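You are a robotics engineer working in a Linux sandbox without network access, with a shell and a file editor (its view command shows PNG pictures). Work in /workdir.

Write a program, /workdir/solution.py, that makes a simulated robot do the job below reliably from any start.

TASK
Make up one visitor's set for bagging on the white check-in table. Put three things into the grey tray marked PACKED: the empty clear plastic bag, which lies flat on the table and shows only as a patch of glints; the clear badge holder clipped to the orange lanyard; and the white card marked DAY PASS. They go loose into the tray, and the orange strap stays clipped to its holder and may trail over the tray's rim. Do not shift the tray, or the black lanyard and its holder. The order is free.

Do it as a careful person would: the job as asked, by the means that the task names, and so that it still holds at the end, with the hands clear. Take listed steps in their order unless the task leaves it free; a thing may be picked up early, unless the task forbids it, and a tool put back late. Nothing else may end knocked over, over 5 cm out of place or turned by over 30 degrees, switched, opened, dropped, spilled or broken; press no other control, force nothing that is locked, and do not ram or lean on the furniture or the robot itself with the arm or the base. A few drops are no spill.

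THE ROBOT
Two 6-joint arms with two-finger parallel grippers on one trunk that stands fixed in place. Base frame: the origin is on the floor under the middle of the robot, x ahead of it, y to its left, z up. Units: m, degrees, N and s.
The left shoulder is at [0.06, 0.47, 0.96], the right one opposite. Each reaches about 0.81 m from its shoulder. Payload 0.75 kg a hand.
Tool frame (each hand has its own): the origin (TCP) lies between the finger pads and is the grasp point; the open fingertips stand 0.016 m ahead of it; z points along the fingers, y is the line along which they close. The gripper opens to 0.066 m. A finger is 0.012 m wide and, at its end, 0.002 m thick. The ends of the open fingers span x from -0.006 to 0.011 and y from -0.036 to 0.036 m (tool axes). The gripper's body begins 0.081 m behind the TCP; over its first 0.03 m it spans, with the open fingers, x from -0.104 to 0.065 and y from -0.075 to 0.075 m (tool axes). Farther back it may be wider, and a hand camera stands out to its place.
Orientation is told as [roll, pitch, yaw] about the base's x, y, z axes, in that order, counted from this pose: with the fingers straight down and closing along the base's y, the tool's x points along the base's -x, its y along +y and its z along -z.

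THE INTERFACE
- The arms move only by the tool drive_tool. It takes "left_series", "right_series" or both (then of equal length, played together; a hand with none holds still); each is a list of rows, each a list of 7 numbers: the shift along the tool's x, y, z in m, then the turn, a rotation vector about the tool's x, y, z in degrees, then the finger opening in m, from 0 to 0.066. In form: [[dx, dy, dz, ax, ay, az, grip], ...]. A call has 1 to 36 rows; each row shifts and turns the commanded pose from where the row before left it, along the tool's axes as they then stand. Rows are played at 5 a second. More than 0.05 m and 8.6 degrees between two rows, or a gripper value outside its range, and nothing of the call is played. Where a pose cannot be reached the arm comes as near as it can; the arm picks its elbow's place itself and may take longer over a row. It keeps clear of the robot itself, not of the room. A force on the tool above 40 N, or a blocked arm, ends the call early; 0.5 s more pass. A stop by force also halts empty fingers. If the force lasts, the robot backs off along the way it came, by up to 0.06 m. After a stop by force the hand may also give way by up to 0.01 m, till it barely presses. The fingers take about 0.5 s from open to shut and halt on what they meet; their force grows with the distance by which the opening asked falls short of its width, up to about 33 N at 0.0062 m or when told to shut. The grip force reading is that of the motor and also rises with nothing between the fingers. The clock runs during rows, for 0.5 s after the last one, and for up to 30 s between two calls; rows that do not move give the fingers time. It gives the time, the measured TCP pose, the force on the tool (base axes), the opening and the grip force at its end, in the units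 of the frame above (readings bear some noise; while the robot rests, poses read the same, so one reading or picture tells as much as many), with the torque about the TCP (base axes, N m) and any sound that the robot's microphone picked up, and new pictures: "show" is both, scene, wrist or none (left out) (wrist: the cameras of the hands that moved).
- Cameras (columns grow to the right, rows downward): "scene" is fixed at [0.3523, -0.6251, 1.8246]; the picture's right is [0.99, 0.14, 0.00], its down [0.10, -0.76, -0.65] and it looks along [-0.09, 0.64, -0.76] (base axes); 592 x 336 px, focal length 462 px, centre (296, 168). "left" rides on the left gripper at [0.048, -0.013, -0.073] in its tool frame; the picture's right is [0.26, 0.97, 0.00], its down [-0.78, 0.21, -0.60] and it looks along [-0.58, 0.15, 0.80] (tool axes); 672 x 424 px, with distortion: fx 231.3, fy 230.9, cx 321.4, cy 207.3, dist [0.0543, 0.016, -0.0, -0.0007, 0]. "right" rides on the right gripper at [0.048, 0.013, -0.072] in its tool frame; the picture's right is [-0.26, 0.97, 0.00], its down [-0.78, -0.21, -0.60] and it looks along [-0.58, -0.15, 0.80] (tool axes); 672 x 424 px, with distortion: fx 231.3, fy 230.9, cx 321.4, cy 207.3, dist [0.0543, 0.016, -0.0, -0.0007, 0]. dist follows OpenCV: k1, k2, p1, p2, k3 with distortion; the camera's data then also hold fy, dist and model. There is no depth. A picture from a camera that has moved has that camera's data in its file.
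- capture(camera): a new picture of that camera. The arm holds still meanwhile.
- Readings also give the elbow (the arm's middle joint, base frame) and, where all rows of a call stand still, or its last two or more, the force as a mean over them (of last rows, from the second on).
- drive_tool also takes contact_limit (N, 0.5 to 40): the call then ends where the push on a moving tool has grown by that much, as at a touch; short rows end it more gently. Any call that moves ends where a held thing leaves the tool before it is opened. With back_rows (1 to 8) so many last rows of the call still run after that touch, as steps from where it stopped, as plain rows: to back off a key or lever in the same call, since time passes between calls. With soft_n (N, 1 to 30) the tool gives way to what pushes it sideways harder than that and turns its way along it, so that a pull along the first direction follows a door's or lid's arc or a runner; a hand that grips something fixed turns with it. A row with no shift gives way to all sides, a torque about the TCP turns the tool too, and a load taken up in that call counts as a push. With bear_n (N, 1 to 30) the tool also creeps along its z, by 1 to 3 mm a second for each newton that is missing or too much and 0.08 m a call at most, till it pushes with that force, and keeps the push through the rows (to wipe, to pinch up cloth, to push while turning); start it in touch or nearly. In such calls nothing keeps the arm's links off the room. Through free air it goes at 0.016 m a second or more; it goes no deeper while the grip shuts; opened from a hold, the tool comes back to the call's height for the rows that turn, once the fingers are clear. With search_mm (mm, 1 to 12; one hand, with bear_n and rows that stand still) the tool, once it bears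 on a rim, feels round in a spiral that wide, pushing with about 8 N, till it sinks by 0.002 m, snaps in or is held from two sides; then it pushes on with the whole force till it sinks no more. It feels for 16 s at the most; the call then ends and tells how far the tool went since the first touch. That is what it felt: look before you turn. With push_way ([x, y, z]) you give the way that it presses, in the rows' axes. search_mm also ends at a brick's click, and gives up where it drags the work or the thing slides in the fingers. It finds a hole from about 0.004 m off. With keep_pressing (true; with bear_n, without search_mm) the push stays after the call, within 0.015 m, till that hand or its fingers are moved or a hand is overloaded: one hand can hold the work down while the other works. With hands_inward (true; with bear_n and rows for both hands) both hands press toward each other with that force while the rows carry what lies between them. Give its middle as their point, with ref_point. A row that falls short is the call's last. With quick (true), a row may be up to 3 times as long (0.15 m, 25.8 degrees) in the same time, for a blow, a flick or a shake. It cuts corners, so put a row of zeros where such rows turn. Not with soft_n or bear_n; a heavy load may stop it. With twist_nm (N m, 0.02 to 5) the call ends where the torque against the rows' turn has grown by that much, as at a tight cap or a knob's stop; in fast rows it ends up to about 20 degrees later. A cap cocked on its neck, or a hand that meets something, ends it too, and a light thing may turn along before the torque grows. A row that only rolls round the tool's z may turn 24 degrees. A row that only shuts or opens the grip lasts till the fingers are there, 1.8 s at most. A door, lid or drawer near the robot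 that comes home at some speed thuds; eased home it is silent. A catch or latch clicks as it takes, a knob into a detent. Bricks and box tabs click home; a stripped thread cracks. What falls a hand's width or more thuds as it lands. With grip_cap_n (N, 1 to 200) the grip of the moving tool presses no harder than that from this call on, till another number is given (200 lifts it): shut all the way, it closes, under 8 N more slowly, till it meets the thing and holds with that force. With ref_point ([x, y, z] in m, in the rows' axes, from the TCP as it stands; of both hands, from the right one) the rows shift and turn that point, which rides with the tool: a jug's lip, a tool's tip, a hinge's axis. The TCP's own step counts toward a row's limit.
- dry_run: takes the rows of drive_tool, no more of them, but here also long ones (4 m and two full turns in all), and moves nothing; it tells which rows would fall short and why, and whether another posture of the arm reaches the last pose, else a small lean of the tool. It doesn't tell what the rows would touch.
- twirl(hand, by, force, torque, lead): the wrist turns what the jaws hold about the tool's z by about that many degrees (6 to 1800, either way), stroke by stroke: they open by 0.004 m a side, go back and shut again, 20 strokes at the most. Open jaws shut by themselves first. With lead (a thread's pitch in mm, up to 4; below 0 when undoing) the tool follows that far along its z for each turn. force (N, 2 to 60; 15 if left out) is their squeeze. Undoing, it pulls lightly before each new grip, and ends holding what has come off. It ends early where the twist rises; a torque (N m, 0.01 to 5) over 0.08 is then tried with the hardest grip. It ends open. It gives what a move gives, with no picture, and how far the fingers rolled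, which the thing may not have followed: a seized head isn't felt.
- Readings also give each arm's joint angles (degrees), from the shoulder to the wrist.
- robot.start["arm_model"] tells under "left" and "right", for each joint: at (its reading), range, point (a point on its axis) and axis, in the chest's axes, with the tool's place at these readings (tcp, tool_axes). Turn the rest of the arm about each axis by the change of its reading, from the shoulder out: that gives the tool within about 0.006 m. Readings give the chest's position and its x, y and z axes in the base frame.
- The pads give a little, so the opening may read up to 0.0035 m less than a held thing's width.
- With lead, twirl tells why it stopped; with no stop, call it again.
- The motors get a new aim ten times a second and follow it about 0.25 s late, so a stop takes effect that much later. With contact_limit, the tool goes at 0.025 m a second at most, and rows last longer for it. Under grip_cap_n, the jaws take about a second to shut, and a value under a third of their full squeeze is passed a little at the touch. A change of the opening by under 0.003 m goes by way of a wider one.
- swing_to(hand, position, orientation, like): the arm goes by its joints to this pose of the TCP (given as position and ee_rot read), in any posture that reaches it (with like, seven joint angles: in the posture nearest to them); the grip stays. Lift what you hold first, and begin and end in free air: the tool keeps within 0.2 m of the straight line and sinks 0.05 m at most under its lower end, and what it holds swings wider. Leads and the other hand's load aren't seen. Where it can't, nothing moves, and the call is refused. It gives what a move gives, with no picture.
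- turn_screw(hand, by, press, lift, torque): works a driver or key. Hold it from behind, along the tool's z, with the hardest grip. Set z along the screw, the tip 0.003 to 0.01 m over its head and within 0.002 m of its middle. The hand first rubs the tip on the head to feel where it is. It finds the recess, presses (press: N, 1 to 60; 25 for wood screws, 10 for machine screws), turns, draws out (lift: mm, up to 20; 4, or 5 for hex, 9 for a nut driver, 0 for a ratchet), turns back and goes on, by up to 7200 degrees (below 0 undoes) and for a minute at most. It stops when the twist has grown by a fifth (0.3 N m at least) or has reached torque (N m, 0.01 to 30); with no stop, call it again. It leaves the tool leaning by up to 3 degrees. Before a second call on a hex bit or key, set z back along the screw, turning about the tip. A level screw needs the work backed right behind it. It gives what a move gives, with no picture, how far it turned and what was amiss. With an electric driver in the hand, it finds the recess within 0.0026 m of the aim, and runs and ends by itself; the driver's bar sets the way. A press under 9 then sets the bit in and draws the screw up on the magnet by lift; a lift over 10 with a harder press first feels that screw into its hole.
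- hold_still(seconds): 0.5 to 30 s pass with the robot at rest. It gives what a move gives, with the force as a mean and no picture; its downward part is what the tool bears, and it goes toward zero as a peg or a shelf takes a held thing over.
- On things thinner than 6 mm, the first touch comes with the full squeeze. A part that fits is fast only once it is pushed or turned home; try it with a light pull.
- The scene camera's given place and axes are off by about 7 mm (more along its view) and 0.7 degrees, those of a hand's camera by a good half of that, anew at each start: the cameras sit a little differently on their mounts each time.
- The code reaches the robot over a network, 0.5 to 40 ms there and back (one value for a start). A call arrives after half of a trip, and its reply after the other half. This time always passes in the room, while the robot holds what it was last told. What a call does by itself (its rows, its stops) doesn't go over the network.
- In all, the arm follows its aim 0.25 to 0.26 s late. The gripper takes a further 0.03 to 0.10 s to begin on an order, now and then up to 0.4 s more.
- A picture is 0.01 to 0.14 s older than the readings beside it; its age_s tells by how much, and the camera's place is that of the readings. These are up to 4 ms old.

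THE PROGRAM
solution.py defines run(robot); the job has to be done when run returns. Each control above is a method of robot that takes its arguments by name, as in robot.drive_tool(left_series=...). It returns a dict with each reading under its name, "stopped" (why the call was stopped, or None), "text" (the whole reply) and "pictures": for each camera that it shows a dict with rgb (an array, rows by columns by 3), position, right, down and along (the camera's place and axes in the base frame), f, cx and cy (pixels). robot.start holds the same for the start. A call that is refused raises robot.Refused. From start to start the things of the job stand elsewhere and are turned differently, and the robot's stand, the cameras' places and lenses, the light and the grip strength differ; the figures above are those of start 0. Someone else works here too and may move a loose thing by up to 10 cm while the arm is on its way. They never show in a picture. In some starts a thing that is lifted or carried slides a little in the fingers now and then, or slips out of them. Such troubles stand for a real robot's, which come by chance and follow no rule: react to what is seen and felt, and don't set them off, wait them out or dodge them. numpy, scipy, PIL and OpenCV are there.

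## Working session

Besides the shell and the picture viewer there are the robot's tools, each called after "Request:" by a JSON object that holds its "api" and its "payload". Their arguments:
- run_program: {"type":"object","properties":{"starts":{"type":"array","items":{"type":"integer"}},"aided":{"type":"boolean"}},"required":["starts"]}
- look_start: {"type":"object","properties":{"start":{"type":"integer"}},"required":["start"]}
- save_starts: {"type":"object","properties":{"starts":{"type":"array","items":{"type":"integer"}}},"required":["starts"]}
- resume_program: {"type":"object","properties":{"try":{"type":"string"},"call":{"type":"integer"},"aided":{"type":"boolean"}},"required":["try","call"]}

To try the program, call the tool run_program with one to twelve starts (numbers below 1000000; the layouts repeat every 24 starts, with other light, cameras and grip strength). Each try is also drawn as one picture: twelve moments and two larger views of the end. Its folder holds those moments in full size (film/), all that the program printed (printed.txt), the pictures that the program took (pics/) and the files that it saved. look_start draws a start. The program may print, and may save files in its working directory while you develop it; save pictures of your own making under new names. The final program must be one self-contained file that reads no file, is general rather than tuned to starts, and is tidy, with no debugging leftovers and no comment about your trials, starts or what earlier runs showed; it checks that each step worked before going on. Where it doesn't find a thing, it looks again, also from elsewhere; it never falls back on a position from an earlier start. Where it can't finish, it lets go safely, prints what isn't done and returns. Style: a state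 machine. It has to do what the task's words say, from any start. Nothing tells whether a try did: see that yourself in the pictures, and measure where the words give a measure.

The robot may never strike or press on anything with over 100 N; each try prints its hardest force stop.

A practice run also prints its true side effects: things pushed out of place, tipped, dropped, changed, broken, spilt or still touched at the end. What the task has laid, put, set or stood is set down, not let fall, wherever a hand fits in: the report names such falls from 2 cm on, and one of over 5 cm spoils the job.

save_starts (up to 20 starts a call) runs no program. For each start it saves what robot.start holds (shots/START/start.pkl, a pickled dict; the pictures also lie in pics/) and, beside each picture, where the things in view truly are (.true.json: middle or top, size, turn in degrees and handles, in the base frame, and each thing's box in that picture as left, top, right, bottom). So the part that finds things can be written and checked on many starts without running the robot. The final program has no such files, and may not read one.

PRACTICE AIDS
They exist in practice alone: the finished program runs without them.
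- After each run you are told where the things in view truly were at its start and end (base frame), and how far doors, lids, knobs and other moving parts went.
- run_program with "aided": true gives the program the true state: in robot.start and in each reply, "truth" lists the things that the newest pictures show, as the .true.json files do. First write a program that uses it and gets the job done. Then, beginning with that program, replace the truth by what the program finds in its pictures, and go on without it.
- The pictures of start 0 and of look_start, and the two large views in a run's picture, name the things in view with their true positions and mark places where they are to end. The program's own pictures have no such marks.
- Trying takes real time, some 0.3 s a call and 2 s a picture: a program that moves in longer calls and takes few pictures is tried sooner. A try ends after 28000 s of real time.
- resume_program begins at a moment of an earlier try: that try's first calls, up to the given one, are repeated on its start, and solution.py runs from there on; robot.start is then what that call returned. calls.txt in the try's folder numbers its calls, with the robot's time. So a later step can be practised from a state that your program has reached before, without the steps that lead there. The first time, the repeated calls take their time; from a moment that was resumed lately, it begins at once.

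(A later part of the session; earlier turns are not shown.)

```bash
cd /workdir && ls && ls dev && wc -l src/*.py && cat dev/bg.py && python dev/lg.py 023 1 | head -150
```

```text
dev
pics
runs
shots
solution.py
src
start0
v
bc.py
bg.py
build.py
camerr.py
e1.py
e2.py
e3.py
e4.py
e5.py
ed.py
ends.py
fing.py
fing2.py
fit1.py
fit2.py
fp.py
gf.py
hc.py
hd.py
he.py
hook.py
hw.py
k1.py
lag.py
lg.py
lib0.py
med_left.npy
med_right.npy
mont.py
mp.py
pl.py
plate.py
ra.py
rp.py
rq.py
sh.py
slip.py
src_015
src_019
t1.py
t2.py
t3.py
t4.py
tr.py
x_dry.py
  224 src/p1.py
  419 src/p2.py
  154 src/p3.py
  258 src/p4.py
  417 src/p5.py
 1472 total
"""bag in the tray frame after laying and at the end"""
import sys,glob,pickle;import numpy as np
np.set_printoptions(precision=0,suppress=True,linewidth=220)
for r in sys.argv[1:]:
  for d in sorted(glob.glob(f'/workdir/runs/{r}_*')):
    R=pickle.load(open(d+'/rec.pkl','rb'));log=open(d+'/log.txt').read().split('\n')
    n=None;on=False
    for l in log:
        if l.startswith('## CONFIRM bag'):on=True
        if on and ' capture ' in l: n=int(l.split()[0]);on=False
    T={};out=[]
    for i,(name,kw,o) in enumerate(R):
        tr=o.get('truth') or [];tr=tr.get('things',[]) if isinstance(tr,dict) else tr
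        for t in tr:T[t['name']]=t
        if i in(n,len(R)-1):
            t=T['packed tray'];b=T['plastic bag'];y=np.radians((t['yaw']+45)%90-45);c,s=np.cos(y),np.sin(y);M=np.array([[c,s,0],[-s,c,0],[0,0,1]])
            half=np.array([.13,.1]) if abs((t['yaw']+90)%180-90)<45 else np.array([.1,.13])
            f=lambda p:((np.array(p)-[*t['centre'][:2],.94])@M.T)
            k=[k for k in b if 'corner' in k][0];C=f(b[k])
            out.append(f"mid {f(b['centre'])*1e3} gap {(half-abs(C[:,:2])).min()*1e3:.0f} zc {C[:,2]*1e3} ft {b.get('foot_top_z')}")
    print(d.split('/')[-1],' | '.join(out))
print(b)
=== 023_start120
0 start <SURV> |1sc |2l |3ri f1.00/30s5.6 f1.00/30 e0.83/110 T0.47 t1.00/50 C0.99 c1.00/80 H0.5 h1.00/40 <CHOO> <SEAR> |4sc C0.99 c1.00/80
INSPECT card [-13 2 0] tray [5 1 1] edge 0.2367 0.4 h 0.9400 [-0. 0. 0. 0. 0. 0.] |6l t0.91/43 |8l t0.92/46 |11l C0.98 c1.00/80 |13l c1.00/66 e1.00/60
SLIDE card [2 2 0] tray [1 6 0] edge 0.2514 -0.1 h 0.9418 [-0.2 0. 0.1 0.3 0.3 0.1] |20l c1.00/31
INSPECT card [6 1 -3] tray [0 4 0] edge 0.2497 -0.3 h 0.9395 [-0.3 0. 0.3 0.6 0.3 -0.2] |25l C0.93 c1.00/79 t1.00/18 e1.00/26
PINCH_FLAT card [1 0 0] tray [-1 3 0] edge 0.2508 -0.0 h 0.9394 [-0.2 0.1 0.2 0.8 0.2 0.1] |27l t1.00/19 c1.00/72
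LAY_FLAT card [-1 -4 2] tray [-1 3 0] edge 0.2509 0.0 h 0.9399 [-0.2 0. 0.2 0.7 0.2 0.2] <CONF> |40l t0.62/26 C0.96 <CHOO> <SEAR> |41sc H0.51 h1.00/41
INSPECT holder [-2 3 0] tray [-1 3 0] edge 0.2511 0.0 h 0.9400 [-0.3 0. 0.2 0.6 0.1 0.2] |44ri t1.00/49 |46ri t1.00/47 |49ri H0.57 h0.96/51 t1.00/30 e1.00/22
PINCH_FLAT holder [0 3 0] tray [-2 2 0] edge 0.2506 -0.0 h 0.9402 [-0.1 0.2 0.4 -1. -0.4 1. ] |51ri t1.00/18 h0.98/43u8
LAY_FLAT holder [-5 -1 0] tray [-6 -1 -1] edge 0.2469 -0.4 h 0.9407 [ 0.4 -0.3 0.5 -1.4 0.5 1.9] <CONF> |64ri t0.80/32 H57.44 <CHOO> <SEAR> |65sc B39
INSPECT bag [-2 -4 -2] tray [-6 -1 -1] edge 0.2468 -0.4 h 0.9407 [ 0.4 -0.3 0.5 -1.3 0.4 1.9] |68l B70
PINCH_BAG bag [-8 -3 0] tray [-6 -1 -1] edge 0.2468 -0.4 h 0.9407 [ 0.4 -0. 0.1 0.7 0.2 0.3]
slant 3.68 -0.58
slant 0.51 -0.58
slant 0.22 -0.58
LAY_BAG bag [4 -12 0] tray [-6 -2 -1] edge 0.2470 -0.4 h 0.9410 [ 0.4 -0.2 0.2 0.6 0.1 0.3] <CONF> |87l t0.57/24 B47 <CHOO>
FINISH bag [223 198 0] tray [-6 -2 -1] edge 0.2470 -0.4 h 0.9410 [ 0.4 -0.2 0.2 0.6 0.1 0.3]
cpu 6.380380892 
 The day pass ok;The orange lanyard's badge holder ok;The plastic bag ok;
=== 023_start121
0 start <SURV> |1sc |2l |3ri f1.00/30 f1.00/30 e0.80/106 T0.56 t0.75/43 C0.99 c1.00/80 H0.44 h1.00/39 <CHOO> <SEAR> |4sc C0.99 c1.00/80
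INSPECT card [1 -5 -1] tray [13 -3 0] edge 0.2976 -0.6 h 0.9400 [0. 0. 0. 0. 0. 0.] |6l t1.00/51 |8l t1.00/52 |11l C1.0 c1.00/80 |13l c1.00/56 e1.00/52
SLIDE card [3 -4 -1] tray [2 -3 0] edge 0.3006 -0.4 h 0.9411 [-0. -0.4 0.4 1.3 -1.3 -0.5] |19l c0.98/46
INSPECT card [6 -2 -1] tray [3 -4 0] edge 0.3017 -0.3 h 0.9417 [ 0. -0.4 0.4 1.3 -1.4 -0.4] |24l C0.95 c1.00/80 e1.00/28
PINCH_FLAT card [4 -3 0] tray [3 -4 0] edge 0.3018 -0.3 h 0.9417 [ 0. -0.4 0.3 1.3 -1.4 -0.5] |26l t1.00/40 c1.00/75
LAY_FLAT card [3 -6 0] tray [2 -3 0] edge 0.3012 -0.4 h 0.9409 [ 0. -0.2 0.3 1.3 -1.3 -0.6] <CONF> |39l t1.00/58 C0.98 <CHOO> <SEAR> |40sc H0.42 h0.97/39
INSPECT holder [-2 -1 -1] tray [2 -3 0] edge 0.3013 -0.4 h 0.9411 [ 0. -0.3 0.3 1.3 -1.4 -0.6] |43ri t1.00/57 |45ri t0.98/54 |48ri H0.6 h0.98/50 t0.94/15 e1.00/35
PINCH_FLAT holder [5 1 0] tray [5 1 1] edge 0.3049 0.1 h 0.9415 [-0.7 -0.1 0.1 1.1 -0.5 3.8] |50ri t1.00/40 h0.83/52u6
LAY_FLAT holder [1 -2 0] tray [3 -2 0] edge 0.3024 -0.2 h 0.9423 [-0.9 -0.5 0.1 1.3 0.3 4. ] <CONF> |63ri t0.93/53 H13.44 <CHOO> <SEAR> |64sc B46
INSPECT bag [4 -1 4] tray [3 -2 -1] edge 0.3022 -0.3 h 0.9424 [-0.8 -0.5 0.1 1.4 0.3 4. ] |67l B81
PINCH_BAG bag [1 -2 3] tray [3 -2 -1] edge 0.3022 -0.3 h 0.9424 [-0.2 -0.3 0.2 1.3 -1.2 -0.7]
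slant 2.72 0.29
slant 0.51 0.29
slant 0.14 0.29
LAY_BAG bag [21 -10 3] tray [3 -2 -1] edge 0.3022 -0.2 h 0.9424 [-0.2 -0.4 0.2 1.3 -1.2 -0.7] <CONF> |86l t0.96/54 B25 <CHOO>
FINISH bag [183 104 3] tray [3 -2 -1] edge 0.3022 -0.2 h 0.9426 [-0.2 -0.4 0.1 1.2 -1.2 -0.6]
cpu 6.790844166 
 The day pass ok;The orange lanyard's badge holder ok;The plastic bag ok;
=== 023_start122
0 start <SURV> |1sc |2l |3ri f0.97/29 f1.00/30 e0.77/103 T0.77 t1.00/60 C0.99 c1.00/80 H0.51 h1.00/43 <CHOO> <SEAR> |4sc C0.99 c1.00/80
INSPECT card [-7 -3 -1] tray [12 -6 -1] edge 0.2390 -0.6 h 0.9400 [ 0. 0. -0. -0. 0. 0.] |6l t0.75/41 |8l t0.96/52 |11l C1.0 c1.00/80 e1.00/30
SLIDE card [1 0 0] tray [1 -1 0] edge 0.2488 -0.3 h 0.9421 [ 0.1 0.1 0.2 -0.3 -0.1 0.6] |18l c1.00/46
INSPECT card [10 -5 -1] tray [2 -4 -1] edge 0.2482 -0.7 h 0.9387 [-0.1 0.3 0.4 0. -0.5 0. ] |23l C0.99 c1.00/80 e1.00/30
PINCH_FLAT card [0 0 -1] tray [1 -2 -1] edge 0.2463 -0.6 h 0.9378 [-0. -0. 1. -0.1 -0.7 0.1] |25l t1.00/39 c1.00/78u6
LAY_FLAT card [-6 -8 -1] tray [-4 -3 0] edge 0.2437 -0.5 h 0.9365 [ 0.2 -0.1 1.4 0.2 -0.6 0.5] <CONF> |38l t0.95/53 C0.99 <CHOO> <SEAR> |39sc H0.51 h1.00/43
INSPECT holder [-13 -3 -1] tray [-4 -3 0] edge 0.2434 -0.5 h 0.9367 [ 0.2 -0.1 1.4 0.2 -0.5 0.4] |42ri t0.82/50 |44ri t1.00/50 |47ri H0.59 h0.96/51 t1.00/33 e1.00/32
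PINCH_FLAT holder [5 4 1] tray [4 4 1] edge 0.2534 0.7 h 0.9372 [-0.4 -0. 0.6 1.3 -1.4 0.8] |49ri t1.00/37 h0.98/51
LAY_FLAT holder [1 4 1] tray [0 1 0] edge 0.2504 0.4 h 0.9378 [-0.3 -0.5 0.6 1.4 -0.6 1.3] <CONF> |62ri t0.87/47 H55.68 <CHOO> <SEAR> |63sc B29
INSPECT bag [-1 -5 -2] tray [0 1 0] edge 0.2504 0.4 h 0.9380 [-0.3 -0.5 0.5 1.4 -0.5 1.3] |66l B78
PINCH_BAG bag [-7 3 7] tray [0 1 0] edge 0.2504 0.4 h 0.9380 [-0.5 -0.2 1.2 0.2 -0.3 0.6]
slant 3.89 -0.54
slant 0.42 -0.54
slant 0.13 -0.54
LAY_BAG bag [7 -4 7] tray [1 1 0] edge 0.2507 0.4 h 0.9377 [-0.5 -0.2 1.2 0.1 -0.3 0.5] <CONF> |85l t0.89/52 B26 <CHOO>
FINISH bag [175 178 7] tray [1 1 0] edge 0.2507 0.4 h 0.9378 [-0.5 -0.3 1.2 0.1 -0.3 0.4]
cpu 5.985495882 
 The day pass ok;The orange lanyard's badge holder ok;The plastic bag ok;
=== 023_start123
0 start <SURV> |1sc |2l |3ri f1.00/30 f1.00/30 e0.91/123 T0.51 t1.00/53 C0.98 c1.00/80 H0.47 h0.97/35 <CHOO> <SEAR> |4sc C0.98 c1.00/80
INSPECT card [-3 0 -1] tray [9 -1 -1] edge 0.3401 -0.9 h 0.9399 [-0. 0. -0. 0. 0. 0.] |6l t0.96/49 |8l t1.00/42s10.1u17 |11l C0.9 c0.99/73 e1.00/25
SLIDE card [13 -2 -1] tray [10 -5 -2] edge 0.3536 -1.3 h 0.9417 [-0.2 -0.1 0.1 -0.4 -2.9 -3.7] |18l c1.00/36
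INSPECT card [14 1 -1] tray [9 -4 -1] edge 0.3594 -0.2 h 0.9421 [ 0.6 -0.2 -0.1 -1.1 -2.4 -2.1] |23l C0.92 c1.00/80 e1.00/17
PINCH_FLAT card [11 0 0] tray [8 -4 -1] edge 0.3592 -0.2 h 0.9423 [ 0.6 -0.2 -0. -1.1 -2.4 -2.1] |25l t1.00/20 c1.00/77u12
LAY_FLAT card [5 -1 1] tray [3 0 0] edge 0.3566 0.2 h 0.9416 [ 0.7 -0.4 0.2 -1.5 -1.6 -1.5] <CONF> |38l t0.95/39 C0.98 <CHOO> <SEAR> |39sc H0.48 h0.91/32
INSPECT holder [-1 3 -1] tray [3 1 0] edge 0.3558 0.1 h 0.9418 [ 0.7 -0.4 0.1 -1.4 -1.7 -1.7] |42ri t1.00/47 |44ri t1.00/48 |47ri H0.58 h1.00/50 t1.00/22 e1.00/30
PINCH_FLAT holder [6 2 0] tray [5 2 0] edge 0.3563 0.2 h 0.9421 [-0.8 -0.1 -0. 2.6 -1.5 4.8] |49ri t1.00/17 h1.00/52
LAY_FLAT holder [4 2 0] tray [3 0 0] edge 0.3550 0.0 h 0.9424 [-1. -0.2 -0.1 2.8 -1. 4.8] <CONF> |62ri t0.93/39 H53.36 <CHOO> <SEAR> |63sc B12
INSPECT bag [-8 0 1] tray [4 1 0] edge 0.3553 0.0 h 0.9425 [-1.1 -0.2 -0.1 2.9 -1.1 4.7] |66l B74
PINCH_BAG bag [3 3 2] tray [4 1 0] edge 0.3553 0.0 h 0.9425 [ 0.7 -0.5 0.1 -1.4 -1.6 -1.8]
slant 3.39 -0.86
slant 1.05 -0.86
slant 0.65 -0.86
slant -0.09 -0.86
LAY_BAG bag [34 -8 2] tray [3 1 0] edge 0.3551 0.0 h 0.9422 [ 0.6 -0.3 0. -1.3 -1.6 -1.8] <CONF> |86l t0.87/35 B42 <CHOO>
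FINISH bag [241 197 2] tray [3 1 0] edge 0.3550 0.0 h 0.9422 [ 0.7 -0.3 0. -1.3 -1.6 -1.8]
cpu 6.271519927 
 The day pass ok;The orange lanyard's badge holder ok;The plastic bag ok;
=== 023_start124
0 start <SURV> |1sc |2l |3ri f1.00/30s7.2 f1.00/30 e0.78/105 T0.55 t1.00/53 C0.99 c0.97/78 H0.51 h1.00/44 <CHOO> <SEAR> |4sc C0.99 c0.97/78
INSPECT card [-14 18 0] tray [3 14 -2] edge 0.2346 -0.2 h 0.9400 [-0. -0. -0. 0. -0. 0.] |6l t0.93/42 |8l t1.00/43 |11l C0.85 c1.00/70 e1.00/29
SLIDE card [5 -1 0] tray [4 0 -1] edge 0.2541 -0.2 h 0.9430 [ 0.1 -0.7 0.3 1.3 -2.3 -0.6] |17l c1.00/41
INSPECT card [12 -3 0] tray [7 -5 -1] edge 0.2573 -0.3 h 0.9424 [ 0.1 -0.7 0.5 1.4 -3.1 -0.7] |22l C0.97 c1.00/80 e1.00/25
PINCH_FLAT card [9 -3 0] tray [7 -5 -1] edge 0.2572 -0.4 h 0.9423 [ 0.1 -0.7 0.5 1.4 -3.1 -0.9] |24l t1.00/17 c0.99/71
LAY_FLAT card [6 -8 -1] tray [4 -4 -1] edge 0.2544 -0.4 h 0.9410 [ 0.2 -0.7 0.7 1.5 -2.9 -0.8] <CONF> |37l t0.97/39 C0.99 <CHOO> <SEAR> |38sc H0.52 h1.00/45
INSPECT holder [-1 5 -1] tray [4 -4 0] edge 0.2545 -0.4 h 0.9410 [ 0.1 -0.7 0.7 1.5 -2.9 -0.8] |41ri t1.00/45 |43ri t1.00/46 |46ri H0.6 h0.98/49 e0.94/32
PINCH_FLAT holder [4 0 0] tray [7 -2 0] edge 0.2558 -0.3 h 0.9413 [-0.8 -0.3 0.2 0.3 -0.3 -0.5] |48ri t1.00/17 h1.00/44
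LAY_FLAT holder [1 -1 0] tray [4 -4 0] edge 0.2540 -0.5 h 0.9417 [-0.4 -0.6 0.2 -0.1 0.1 0.2] <CONF> |61ri t0.88/36 H59.28 <CHOO> <SEAR> |62sc B29
INSPECT bag [7 -10 6] tray [4 -4 -1] edge 0.2541 -0.5 h 0.9417 [-0.4 -0.6 0.2 -0.1 0.1 0.2] |65l B78
PINCH_BAG bag [4 0 -4] tray [4 -4 -1] edge 0.2541 -0.5 h 0.9417 [ 0.1 -0.8 0.6 1.5 -2.8 -0.9]
slant 3.13 0.11
slant 0.52 0.11
slant 0.16 0.11
LAY_BAG bag [17 -10 -4] tray [4 -3 -1] edge 0.2539 -0.5 h 0.9417 [ 0.1 -0.7 0.6 1.5 -2.8 -0.9] <CONF> |84l t0.92/36 B55 <CHOO>
FINISH bag [253 144 -4] tray [4 -3 -1] edge 0.2539 -0.5 h 0.9417 [ 0.1 -0.7 0.6 1.5 -2.8 -0.9]
cpu 6.177263727 
 The day pass ok;The orange lanyard's badge holder ok;The plastic bag ok;
=== 023_start125
0 start <SURV> |1sc |2l |3ri f1.00/30s11.5 f1.00/30 e0.67/89 T0.42 t0.98/56 C0.93 c1.00/80 H0.37 <CHOO> <SEAR> |4sc C0.93 c1.00/80
INSPECT card [-16 1 -1] tray [4 0 2] edge 0.2828 -0.1 h 0.9398 [-0. 0. 0. -0. -0. -0.] |6l t0.91/51s7.8 |8l t0.98/58u5 |11l C0.87 c0.99/72 |13l c0.96/54 e1.00/63
SLIDE card [-3 -15 -1] tray [-8 -17 -1] edge 0.2917 -1.0 h 0.9399 [-1.3 -0.4 0.1 6.9 0.4 2.1] |19l
INSPECT card [3 -103 6] tray [-8 -17 -1] edge 0.2918 -1.0 h 0.9401 [-1.3 -0.4 0.1 6.9 0.3 2.1] |22l C0.82 c0.99/70u438
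INSPECT card [0 -16 -1] tray [-8 -19 -1] edge 0.2928 -0.9 h 0.9402 [-1.3 -0.3 0.1 7. 0.2 2.1] |24l C0.94 c1.00/79 e1.00/20
SLIDE card [-2 -14 -1] tray [-8 -17 -1] edge 0.2917 -1.1 h 0.9404 [-1.3 -0.3 0. 7.1 0.6 2.2] |30l c1.00/34
INSPECT card [-2 -10 -1] tray [-6 -15 -1] edge 0.2927 -1.0 h 0.9420 [-1.2 -0.4 -0.1 6.9 0.8 2.3] |35l C0.91 c1.00/78 e1.00/28
PINCH_FLAT card [-1 -12 -1] tray [-6 -15 -1] edge 0.2929 -0.9 h 0.9414 [-1.2 -0.4 -0. 6.7 0.6 2.3] |37l t1.00/40 c1.00/75u8
LAY_FLAT card [-3 -16 0] tray [-9 -13 -1] edge 0.2916 -0.8 h 0.9415 [-1.2 -0.3 -0.3 6.4 1.2 2.5] <CONF> |50l t0.98/59 C0.96 <CHOO> <SEAR> |51sc H0.36 |54ri t1.00/58 |56ri t0.97/56u16 |59ri H0.56 h1.00/50
INSPECT holder [-1 1 2] tray [10 3 1] edge 0.3097 1.4 h 0.9427 [-1.8 -0.6 0.2 0.7 -0.6 1.2] |61ri H0.58 h0.98/51u9 t1.00/33u6 e1.00/55
PINCH_FLAT holder [4 -1 1] tray [6 2 0] edge 0.3030 0.5 h 0.9437 [-0.2 -0.5 0.3 -0.8 -0.9 3.9] |63ri t1.00/37 h0.98/52
LAY_FLAT holder [3 -4 1] tray [4 0 0] edge 0.3020 0.4 h 0.9440 [ 0. -0.7 0.4 -1. -0.7 4.2] <CONF> |76ri t0.98/57 H65.08 <CHOO> <SEAR> |77sc B52
INSPECT bag [-3 -4 -2] tray [4 1 0] edge 0.3017 0.4 h 0.9441 [ 0.1 -0.7 0.4 -1. -0.6 4.3] |80l B65
PINCH_BAG bag [2 7 1] tray [4 1 0] edge 0.3017 0.4 h 0.9441 [-2.9 -0.6 -0.4 6.4 1.5 2.1]
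slant 2.23 0.52
slant 0.26 0.52
LAY_BAG bag [27 -4 1] tray [4 1 0] edge 0.3017 0.4 h 0.9440 [-2.9 -0.5 -0.5 6.4 1.5 2.1] <CONF> |98l t0.95/57 B25 <CHOO>
FINISH bag [201 156 1] tray [4 1 0] edge 0.3016 0.4 h 0.9441 [-2.9 -0.5 -0.5 6.4 1.4 2. ]
cpu 7.102525194 
 The day pass ok;The orange lanyard's badge holder ok;The plastic bag ok;
=== 023_start126
0 start <SURV> |1sc |2l |3ri f0.80/26s7.4 f1.00/30 e0.77/95 T0.46 t1.00/58 C0.66 c0.99/79 H0.52 h1.00/45 <CHOO> <SEAR> |4sc C0.66 c0.96/77
INSPECT card [-4 22 1] tray [12 8 0] edge 0.3488 0.3 h 0.9399 [ 0. -0. -0. -0. -0. 0.] |6l t0.98/54 |8l t1.00/47 |11l C0.91 c1.00/77 e1.00/39
SLIDE card [-3 -6 2] tray [-7 -4 2] edge 0.3555 1.5 h 0.9484 [ 0.8 -0.3 1. -1.6 -0.6 -4.4] |20l
INSPECT card [-56 -84 2] tray [-7 -4 2] edge 0.3553 1.5 h 0.9482 [ 0.8 -0.3 0.9 -1.6 -0.6 -4.4] |23l C0.76 c1.00/62u247
INSPECT card [-6 -6 2] tray [-7 -4 2] edge 0.3552 1.5 h 0.9483 [ 0.7 -0.3 0.9 -1.5 -0.6 -4.5] |25l C0.96 c1.00/80u7 e1.00/20
SLIDE card [-2 1 1] tray [-1 2 0] edge 0.3513 0.4 h 0.9487 [-0.4 -0.3 0.9 -1.4 -0.3 -6.6] |34l c1.00/52
INSPECT card [-3 0 2] tray [-2 3 1] edge 0.3520 0.5 h 0.9502 [-0.2 -0.4 0.6 -1.6 -0.1 -6.4] |39l C0.99 c1.00/80 t1.00/15 e1.00/19
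PINCH_FLAT card [-3 1 1] tray [-2 2 1] edge 0.3523 0.6 h 0.9499 [-0.2 -0.4 0.7 -1.8 -0.2 -6.2] |41l t0.95/19 c1.00/65s16.4u40
LAY_FLAT card [-10 0 1] tray [1 1 1] edge 0.3569 0.7 h 0.9480 [ 0.2 0.4 -0.3 -2.5 0.1 -5.7] <CONF> |54l t1.00/40u5 C0.99 <CHOO> <SEAR> |55sc H0.51 h1.00/46
INSPECT holder [4 0 0] tray [2 1 1] edge 0.3575 0.6 h 0.9483 [ 0.3 0.3 -0.4 -2.2 -0.1 -5.8] |58ri t1.00/34 |60ri t0.83/48s10.2 |63ri H0.59 h0.96/51 t1.00/18 e1.00/27
PINCH_FLAT holder [1 2 0] tray [0 0 0] edge 0.3517 -0.0 h 0.9480 [-2.2 -0.7 -0.3 5. 0.3 -4.2] |65ri h0.98/52
LAY_FLAT holder [-1 0 -1] tray [-1 -1 0] edge 0.3508 -0.1 h 0.9481 [-1.9 -0.8 -0.3 4.7 0.5 -3.9] <CONF> |78ri t0.87/40 H51.0 <CHOO> <SEAR> |79sc B10
INSPECT bag [2 -9 -15] tray [-1 0 0] edge 0.3504 -0.2 h 0.9482 [-1.8 -0.8 -0.3 4.7 0.5 -3.9] |82l B71
PINCH_BAG bag [-2 5 0] tray [-1 0 0] edge 0.3504 -0.2 h 0.9482 [ 0.6 0.2 -0.3 -2.2 -0.1 -6.2]
slant 2.37 0.33
slant 0.81 0.33
slant 0.2 0.33
LAY_BAG bag [27 -9 0] tray [-1 -1 0] edge 0.3506 -0.2 h 0.9479 [ 0.6 0.1 -0.2 -2.3 -0.1 -6.2] <CONF> |102l t0.95/39 B26 <CHOO>
FINISH bag [210 166 0] tray [-1 0 0] edge 0.3506 -0.2 h 0.9478 [ 0.7 0.1 -0.2 -2.2 -0.1 -6.1]
cpu 6.867901636 
 The day pass ok;The orange lanyard's badge holder ok;The plastic bag ok;
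=== 023_start127
0 start <SURV> |1sc |2l |3ri f1.00/30 f1.00/30 e0.91/125 T0.81 t0.98/59 C0.8 c0.99/79 H0.53 h1.00/45 <CHOO> <SEAR> |4sc C0.8 c0.99/79
INSPECT card [-14 5 0] tray [9 4 0] edge 0.2378 0.4 h 0.9400 [ 0. 0. -0. 0. 0. 0.] |6l t0.61/37 |8l t1.00/54 |11l C0.91 c1.00/77 |13l c1.00/67 e1.00/71
SLIDE card [10 -2 0] tray [9 -2 0] edge 0.2589 -0.2 h 0.9437 [-0.1 -0.4 0.1 1.4 -3.3 -1.9] |19l c1.00/33
INSPECT card [12 -3 0] tray [10 -4 0] edge 0.2593 -0.3 h 0.9417 [-0.1 -0.3 0.3 1.5 -3.6 -2. ] |24l C0.92 c1.00/79 t1.00/41u5 e1.00/52
PINCH_FLAT card [10 -4 0] tray [9 -3 0] edge 0.2594 -0.2 h 0.9423 [-0.1 -0.4 0.4 1.6 -3.7 -2. ] |26l t1.00/40 c1.00/77
LAY_FLAT card [9 -6 1] tray [9 -2 0] edge 0.2593 -0.3 h 0.9421 [-0.2 -0.3 0.3 1.4 -3.5 -2. ] <CONF> |39l t0.98/53 C0.97 <CHOO> <SEAR> |40sc H0.54 h1.00/46
INSPECT holder [6 1 0] tray [9 -2 0] edge 0.2593 -0.3 h 0.9420 [-0.2 -0.4 0.3 1.4 -3.5 -2. ] |43ri t0.91/59 |45ri t1.00/53u7 |48ri H0.58 h1.00/51s5.7 t1.00/30 e1.00/54
PINCH_FLAT holder [13 2 0] tray [13 2 0] edge 0.2633 0.1 h 0.9430 [-1.2 -0.7 -0.1 4. -2.8 1.5] |50ri t1.00/35 h0.96/51u6
LAY_FLAT holder [10 2 0] tray [12 1 0] edge 0.2616 -0.0 h 0.9434 [-1.6 -1.1 0.2 4.3 -2.4 1.4] <CONF> |63ri t0.92/57 H25.56 <CHOO> <SEAR> |64sc B17
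INSPECT bag [-5 1 1] tray [11 1 0] edge 0.2615 -0.1 h 0.9434 [-1.5 -1. 0.1 4.4 -2.3 1.5] |67l B61Exception ignored on flushing sys.stdout:
BrokenPipeError: [Errno 32] Broken pipe
```

```bash
cd /workdir && cat src/p5.py
```

```text
# ---------------------------------------------------------------- planning

def edge_pinch(arm, thing):
    """Poses to look at a flat thing, come down behind its overhang and pinch that, or None."""
    world, table = arm.world, arm.world.table()
    surface = apply(inverse(table), thing.surface(41))
    overhang = surface[surface[:, 0] < -0.014]
    if len(overhang) < 12:
        return None
    tips = apply(table, [-0.004, overhang[:, 1].mean(), 0.006])
    for turn in arm.side * np.array([0, 10, -10, 20, 30]) * DEG:
        direction = bearing(table[:, 0]) + turn
        axes = edgewise(direction, 12 * DEG, arm.side)
        pinch = pose(tips - TIP * axes[:, 2], axes)
        behind = shifted(pinch, (surface[:, 0].min() - 0.012) * heading(direction))
        lookout = sighting(thing.centre, edgewise(direction, 45 * DEG, arm.side), LOW_VIEW)
        poses = [lookout, shifted(behind, 0.06 * UP), behind, pinch]
        if arm.clears_tray(pinch, 0.04) and arm.clears_tray(lookout, FULLY_OPEN) and arm.reaches(*poses):
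            return poses
    return None


def slide_shifts(arm, thing):
    """The shifts that take a flat thing past the tray to where it can be pinched at the edge."""
    world, table, tray = arm.world, arm.world.table(), arm.world.thing("tray")
    inset = world.inset(thing.centre)
    wanted = max(inset - world.inset(thing.corners()).min() - 0.034, 0.014 + 0.02 * inset)
    outward = min(wanted - inset, 0) * table[:3, 0]
    gap = min(tray.distance(thing.surface()).min() - 0.001, 0.015)
    for aside in sorted(np.arange(-0.3, 0.3, 0.01), key=abs):
        along = aside * table[:3, 1]
        for shifts in ([outward + along], [along, outward], [outward, along]):
            stops = np.cumsum([np.zeros(3), *shifts], axis=0)
            swept = np.vstack([np.linspace(a, b, 12) for a, b in zip(stops, stops[1:])])
            gaps = tray.distance(thing.surface() + swept[:, None]).min(axis=1)
            if gaps.min() > gap and gaps[6:].min() > 0.012 and all(
                    edge_pinch(arm, thing.moved(stops[-1] + stray * table[:3, 1])) for stray in (0.01, -0.01)):
                return shifts
    raise Trouble("no way to slide it to the edge")


def press_poses(arm, thing, above, opening, turns):
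    """Poses over and on a thing, both fingertips level, as central and upright as can be."""
    def choices():
        for point in thing.middle_points(3, 0.45):
            for lean, turn in itertools.product(np.arange(0, 51, 5) * DEG, turns + arm.toward(point)):
                axes = downward(turn, lean, turn)
                down = pose(point + above * UP - axes @ [0.006 if lean else 0, 0, TIP], axes)
                if arm.clears_tray(down, opening):
                    yield arm.lifted(down, 0.095), shifted(down, 0.03 * UP), down

    over, _, down = arm.first_reachable(choices())
    return over, down


def laying_steps(arm, direction, spot):
    """Poses and openings that stand a pinched flat thing's far end on the tray's floor, let its
    near end down on the lower finger as flatly as the rim allows, and draw that finger away.
    None if there isn't room."""
    reach = arm.load[:, 2].max()
    flat = edgewise(direction, 0, arm.side)
    lying = pose(spot - flat @ arm.load.mean(axis=0), flat)
    if arm.world.thing("tray").distance(apply(lying, arm.load)).max() > -0.02:
        return None
    foot, away = apply(lying, [0, 0, reach]), 0.012 * UP - 0.02 * heading(direction)

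    def step(slope, dip, slack):
        opening = min(slack + 0.028 * np.tan(dip - slope), 0.045)
        axes = edgewise(direction, dip, arm.side)
        pad = foot - reach * edgewise(direction, slope, arm.side)[:, 2]
        return pose(pad + arm.side * axes[:, 1] * opening / 2, axes), opening

    def is_free(frame, opening):
        return arm.clears_tray(frame, opening) and arm.clears_tray(shifted(frame, away), opening)

    dips = np.arange(30, 76, 3) * DEG
    first = next((dip for dip in dips if is_free(*step(dip, dip, 0.008))), None)
    if first is None:
        return None
    steps = [step(first, first, 0.0)]
    for slope in np.linspace(first, min(np.arcsin(min(0.034 / reach, 1)), first), 4):
        lowered = (step(slope, dip, 0.008) for dip in dips[dips >= first])
        steps.append(next((choice for choice in lowered if is_free(*choice)), None))
    return [*steps, (shifted(steps[-1][0], away), steps[-1][1])] if all(steps) else None


def laying_plan(arm, above, hang):
    """Laying steps within reach, with poses that lead to them and away: as central in the
    tray, as flat, and with as little turning as can be. What hangs from the far end touches
    down farther on and is drawn out flat."""
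    tray = arm.world.thing("tray")
    for spot in tray.middle_points(5, 0.35):
        choices = []
        for direction in arm.toward(spot) + arm.side * np.arange(-20, 61, 8) * DEG:
            onward = (0.015 - hang / 6) * heading(direction)
            steps = laying_steps(arm, direction, spot + onward + (TRAY_WALL + above) * UP)
            if steps:
                dip = np.arcsin(-steps[-1][0][2, 2])
                choices.append((dip + 0.15 * abs(direction - bearing(arm.goal[:, 2])), steps))
        for _, steps in sorted(choices, key=lambda choice: choice[0]):
            frames, openings = zip(*steps)
            near = shifted(frames[0], 0.014 * UP)
            beyond = shifted(near, hang * (0.45 * heading(bearing(near[:, 2])) + 0.2 * UP))
            frames = [arm.lifted(beyond, 0.055 + 0.8 * hang), beyond, near, *frames, arm.lifted(frames[-1], 0.06)]
            if tray.distance(apply(beyond, arm.load)).max() < -0.008 and arm.reaches(*frames):
                return frames, openings
    raise Trouble("no way to lay it into the tray")


def bag_poses(arm):
    """Poses over and in the tray, a little short of its middle, with the bag's fold about along it."""
    tray = arm.world.thing("tray")
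    toward = arm.toward(tray.centre)
    along = toward + wrapped(tray.yaw - toward, np.pi)
    turns, leans = np.array([0, 15, -15, 30, -30, 45, -45]) * DEG, np.arange(0, 51, 5) * DEG
    for turn, short, lean in itertools.product(turns, (0.02, 0.0, -0.02), leans):
        axes = downward(along + turn, lean, toward)
        tips = tray.centre - short * heading(along) + (TRAY_WALL + 0.022) * UP
        down = pose(tips - TIP * axes[:, 2], axes)
        if arm.clears_tray(down, 0.03):
            yield arm.lifted(down, 0.08), down


# ---------------------------------------------------------------- the job

class State(enum.Enum):
    SURVEY = "survey"
    CHOOSE = "choose"
    SEARCH = "search"
    INSPECT = "inspect"
    SLIDE = "slide"
    PINCH_FLAT = "pinch_flat"
    LAY_FLAT = "lay_flat"
    PINCH_BAG = "pinch_bag"
    LAY_BAG = "lay_bag"
    CONFIRM = "confirm"
    RECOVER = "recover"
    PUT_BACK = "put_back"
    FINISH = "finish"
    DONE = "done"


class Job:
    """The state machine. Each state is a method that returns the next state."""

    LABELS = {"card": "day pass", "holder": "orange lanyard's badge holder", "bag": "plastic bag"}

    def __init__(self, robot):
        self.rig = Rig(robot)
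        self.world = self.rig.world
        self.arms = {hand: Arm(self.rig, hand) for hand in HANDS}
        self.arm = self.arms["left"]
        self.surveyed = False
        self.waiting, self.packed = list(self.LABELS), set()
        self.name = self.thing = self.sweep = self.taken_at = None
        self.looks = self.doubts = self.stalls = self.troubles = 0

    def run(self):
        state = State.SURVEY
        while state is not State.DONE:
            trace("state", state, self)
            try:
                state = getattr(self, state.value)()
            except Trouble as trouble:
                print(f"{state.value} ({self.LABELS.get(self.name, 'table')}): {trouble}")
                self.troubles += 1
                state = State.RECOVER if self.troubles < 15 else State.FINISH

    def use(self, hand):
        """Change to this hand. A hand that is new to the job first measures the tray and its grip."""
        for other in self.arms.values():
            if other.hand != hand:
                other.park()
        self.arm = self.arms[hand]
        if self.arm.empty_squeeze is None:
            if not any([self.view_tray(turn)[1] for turn in (-45 * DEG, 45 * DEG)]):
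                self.surveyed = False
                raise Trouble("the tray is not where it was seen")
            self.arm.gauge_grip()

    def hand_for(self, point):
        return "left" if point[1] > self.world.thing("tray").centre[1] else "right"

    def survey(self):
        """Find the table's edge and the tray, and learn how the cameras sit."""
        shots = [self.rig.look(camera) for camera in ("scene", *HANDS)]
        for shot in shots[1:]:
            self.world.follow(shot, "fingers")
        if not all(any(find(self.world, shot) for shot in shots) for find in (find_edge, find_tray)):
            raise Trouble("the table's edge or the tray is not in sight")
        for name in THICKNESS:
            find_on_table(self.world, shots[0], name, WORKSPACE, 0.48, HINT)
        self.surveyed = True
        return State.SEARCH if self.name else State.CHOOSE

    def view_tray(self, turn, view=WIDE_VIEW):
        """Look into the tray. Returns the picture and whether the tray's rim was found in it."""
        shot = self.arm.view(self.world.thing("tray").centre, view, turn)
        return shot, self.world.follow(shot, "tray")

    def choose(self):
        if not self.waiting:
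            return State.FINISH
        self.name = self.waiting.pop(0)
        self.thing = self.sweep = self.taken_at = None
        self.looks = self.doubts = self.stalls = self.troubles = 0
        return State.SEARCH

    def search_shots(self):
        """Pictures to search in, each with the middle and radius of its stretch of table."""
        scene = self.rig.look("scene")
        yield scene, WORKSPACE, 0.48
        places = strap_places(self.world, scene) if self.name == "holder" else []
        places += [self.thing.centre] if self.thing else []
        sweep = [[inset, side * aside, 0] for side in (1, -1)
                 for inset, aside in ((0.3, 0.22), (0.17, 0.25), (0.05, 0.25), (0.35, 0.03))]
        for place in places + list(apply(self.world.table(), sweep)):
            self.use(self.hand_for(place))
            yield self.arm.view(place, WIDE_VIEW), place, 0.3
        self.arm.park()
        yield self.rig.look("scene"), WORKSPACE, 0.55

    def search(self):
        """Find the thing anywhere on the table; a search goes on past a find that proved false."""
        self.sweep = self.sweep or self.search_shots()
        for shot, near, radius in self.sweep:
            found = find_on_table(self.world, shot, self.name, near, radius, HINT)
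            if found:
                self.thing = found
                return State.INSPECT
        self.sweep = None
        self.troubles += 2
        raise Trouble("it is not in sight")

    def inspect(self):
        """Look at the thing from close by and decide how to take it."""
        self.looks += 1
        if self.looks > 16:
            return State.CHOOSE
        near = self.thing.centre
        self.use(self.hand_for(near))
        for turn in self.arm.side * np.array([30, -20]) * DEG:
            shot = self.arm.view(near, CLOSE_VIEW, turn)
            found = find_on_table(self.world, shot, self.name, near, 0.22, PROOF)
            if found:
                break
        else:
            return State.SEARCH
        self.thing, shift = found, np.linalg.norm(found.centre - near)
        self.sweep = self.taken_at = None
        if shift > 0.008:
            self.doubts = 0
        if shift > 0.035:
            return State.INSPECT
        self.world.follow(shot, "tray")
        if self.name == "bag":
            return State.PINCH_BAG
        if not self.world.follow(shot, "edge"):
            on_edge = found.centre - self.world.inset(found.centre) * self.world.table()[:3, 0]
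            shot = self.arm.view(on_edge + [0, self.arm.side * 0.03, 0], CLOSE_VIEW, -self.arm.toward(on_edge))
            self.world.follow(shot, self.name)
            if not (self.world.follow(shot, "edge") or find_edge(self.world, shot)):
                raise Trouble("the table's edge is not in sight")
        self.thing = self.world.thing(self.name)
        return State.PINCH_FLAT if edge_pinch(self.arm, self.thing) else State.SLIDE

    def is_in_place(self):
        """Look whether the flat thing still lies where it was seen. A look that fails is doubted
        if the thing has already proved unmoved after such a look."""
        shot = self.rig.look(self.arm.hand)
        self.world.follow(shot, "tray")
        seen = self.world.follow(shot, self.name, self.world.part(self.name), 0.014)
        before, self.thing = self.thing, self.world.thing(self.name)
        self.doubts += not seen
        return np.linalg.norm(self.thing.centre - before.centre) < 0.015 if seen else self.doubts > 1

    def slide(self):
        """Press the shut fingers on the flat thing and draw it until it overhangs the edge."""
        arm, thickness = self.arm, THICKNESS[self.name]
        turns = arm.side * np.array([20, 0, 45, -20, 70, -45]) * DEG
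        above, down = press_poses(arm, self.thing, thickness, 0.0, turns)
        arm.travel(above, 0.0)
        arm.touch_down(down)
        self.world.touched(arm.hand, arm.reading, thickness)
        if self.is_in_place():
            start, shifts = arm.tool[:3, 3], slide_shifts(arm, self.thing)
            for shift in shifts:
                arm.nudge(shift, 0.01, pressing=True)
            arm.nudge((start + sum(shifts) - arm.tool[:3, 3]) * [1, 1, 0], pressing=True)
            self.thing = self.thing.moved((arm.tool[:3, 3] - start) * [1, 1, 0])
            self.world.forget(self.name)
        arm.move(pose(arm.tool[:3, 3] + 0.035 * UP, arm.goal[:3, :3]), stride=0.01)
        return State.INSPECT

    def pinch_flat(self):
        """Pinch the flat thing's overhang between a finger above and one below, and lift it."""
        arm = self.arm
        arm.travel(edge_pinch(arm, self.thing)[0], FULLY_OPEN)
        poses = self.is_in_place() and edge_pinch(arm, self.thing)
        if not poses:
            return State.INSPECT
        _, above, behind, pinch = poses
        arm.move(above, behind, stride=0.02, openings=[0.04, 0.04])
        arm.move(blend(behind, pinch, 0.6), stride=0.008)
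        arm.close_in(pinch)
        trace("snap", self.rig, arm.hand)
        self.world.forget(self.name)
        arm.pinch(0.0)
        level = pose(arm.tool[:3, 3], edgewise(bearing(arm.tool[:, 2]), 0, arm.side))
        arm.load = apply(inverse(level), self.thing.surface()) * [1, 0, 1]
        self.taken_at = arm.goal
        arm.nudge(0.04 * UP, 0.015)
        return State.LAY_FLAT

    def lay_flat(self):
        """Carry the flat thing to the middle of the tray and lay it down."""
        arm, hang = self.arm, HANG[self.name]
        frames, openings = laying_plan(arm, 0.005 if self.name == "card" else 0.011, hang)
        above, beyond, near, standing, _, *lowering, risen = frames
        arm.travel(above, hang=hang, stride=0.022)
        trace("snap", self.rig, "scene")
        arm.move(beyond, near, stride=0.01)
        arm.check_hold()
        arm.close_in(standing)
        trace("snap", self.rig, "scene")
        arm.load = arm.load[:0]
        arm.grip(openings[1])
        arm.move(*lowering, stride=0.006, openings=openings[2:])
        arm.move(risen, stride=0.015)
        return State.CONFIRM

    def pinch_bag(self):
        """Set both fingertips on the bag, draw a fold up between them, and lift it."""
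        arm = self.arm
        turns = np.roll([0, 15, -15, 30, -30], -self.troubles) * DEG
        above, down = press_poses(arm, self.thing, 0.0, 0.05, turns)
        arm.travel(above, 0.05)
        arm.touch_down(down)
        arm.level_fingers()
        arm.nudge(-0.005 * UP)
        self.world.touched(arm.hand, arm.reading, 0.002)
        trace("snap", self.rig, arm.hand)
        arm.pinch(0.035, 0.02, 0.01)
        self.taken_at = shifted(down, 0.01 * UP)
        arm.load = lattice([(-0.09, 0.09), (-0.06, 0.06), (0, TIP)], 12)
        arm.move(above, stride=0.015)
        arm.check_hold()
        return State.LAY_BAG

    def lay_bag(self):
        """Carry the bag into the tray and set it down on what already lies there."""
        arm = self.arm
        above, down = arm.first_reachable(bag_poses(arm))
        arm.travel(above, stride=0.03)
        arm.move(shifted(down, 0.015 * UP), stride=0.015)
        arm.check_hold()
        arm.close_in(down)
        arm.load = arm.load[:0]
        arm.grip(0.03, 0.03)
        arm.move(above, stride=0.015)
        return State.CONFIRM

    def confirm(self):
        """See that the thing lies in the tray, if need be from other sides and from closer by."""
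        for turn, view in ((0, WIDE_VIEW), (50, CLOSE_VIEW), (-50, CLOSE_VIEW), (0, LOW_VIEW)):
            if find_in_tray(self.world, self.view_tray(turn * DEG, view)[0], self.name):
                self.packed.add(self.name)
                return State.CHOOSE
        return State.SEARCH

    def let_go(self):
        """Open the fingers and draw them back."""
        arm = self.arm
        arm.load = arm.load[:0]
        arm.grip(max(arm.opening, 0.012))
        if arm.tool[2, 3] < self.world.height + 0.08:
            back = shifted(arm.goal, -0.04 * arm.goal[:3, 2])
            arm.move(back, shifted(back, 0.04 * UP), stride=0.015)

    def recover(self):
        """Get the hand free after a trouble, and take the job up where it then stands."""
        if len(self.arm.load) and self.arm.holds():
            self.stalls += 1
            self.arm.nudge(0.02 * UP)
            if self.stalls > 2:
                return State.PUT_BACK
            return State.LAY_BAG if self.name == "bag" else State.LAY_FLAT
        self.let_go()
        if not self.surveyed:
            return State.SURVEY
        if self.troubles > 8:
            return State.CHOOSE
        return State.SEARCH if self.taken_at is None else State.CONFIRM

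    def put_back(self):
        """Set a thing that can't be laid into the tray down where it was taken."""
        self.arm.travel(shifted(self.taken_at, 0.04 * UP), hang=HANG.get(self.name, 0.0))
        self.arm.move(self.taken_at, stride=0.008)
        self.let_go()
        self.stalls = 0
        return State.RECOVER

    def finish(self):
        for arm in self.arms.values():
            try:
                arm.park()
            except Trouble as trouble:
                print(f"the {arm.hand} arm is not parked: {trouble}")
        for name, label in self.LABELS.items():
            print(f"The {label} is in the tray." if name in self.packed else f"NOT DONE: the {label} was not seen in the tray.")
        return State.DONE


def run(robot):
    Job(robot).run()
```

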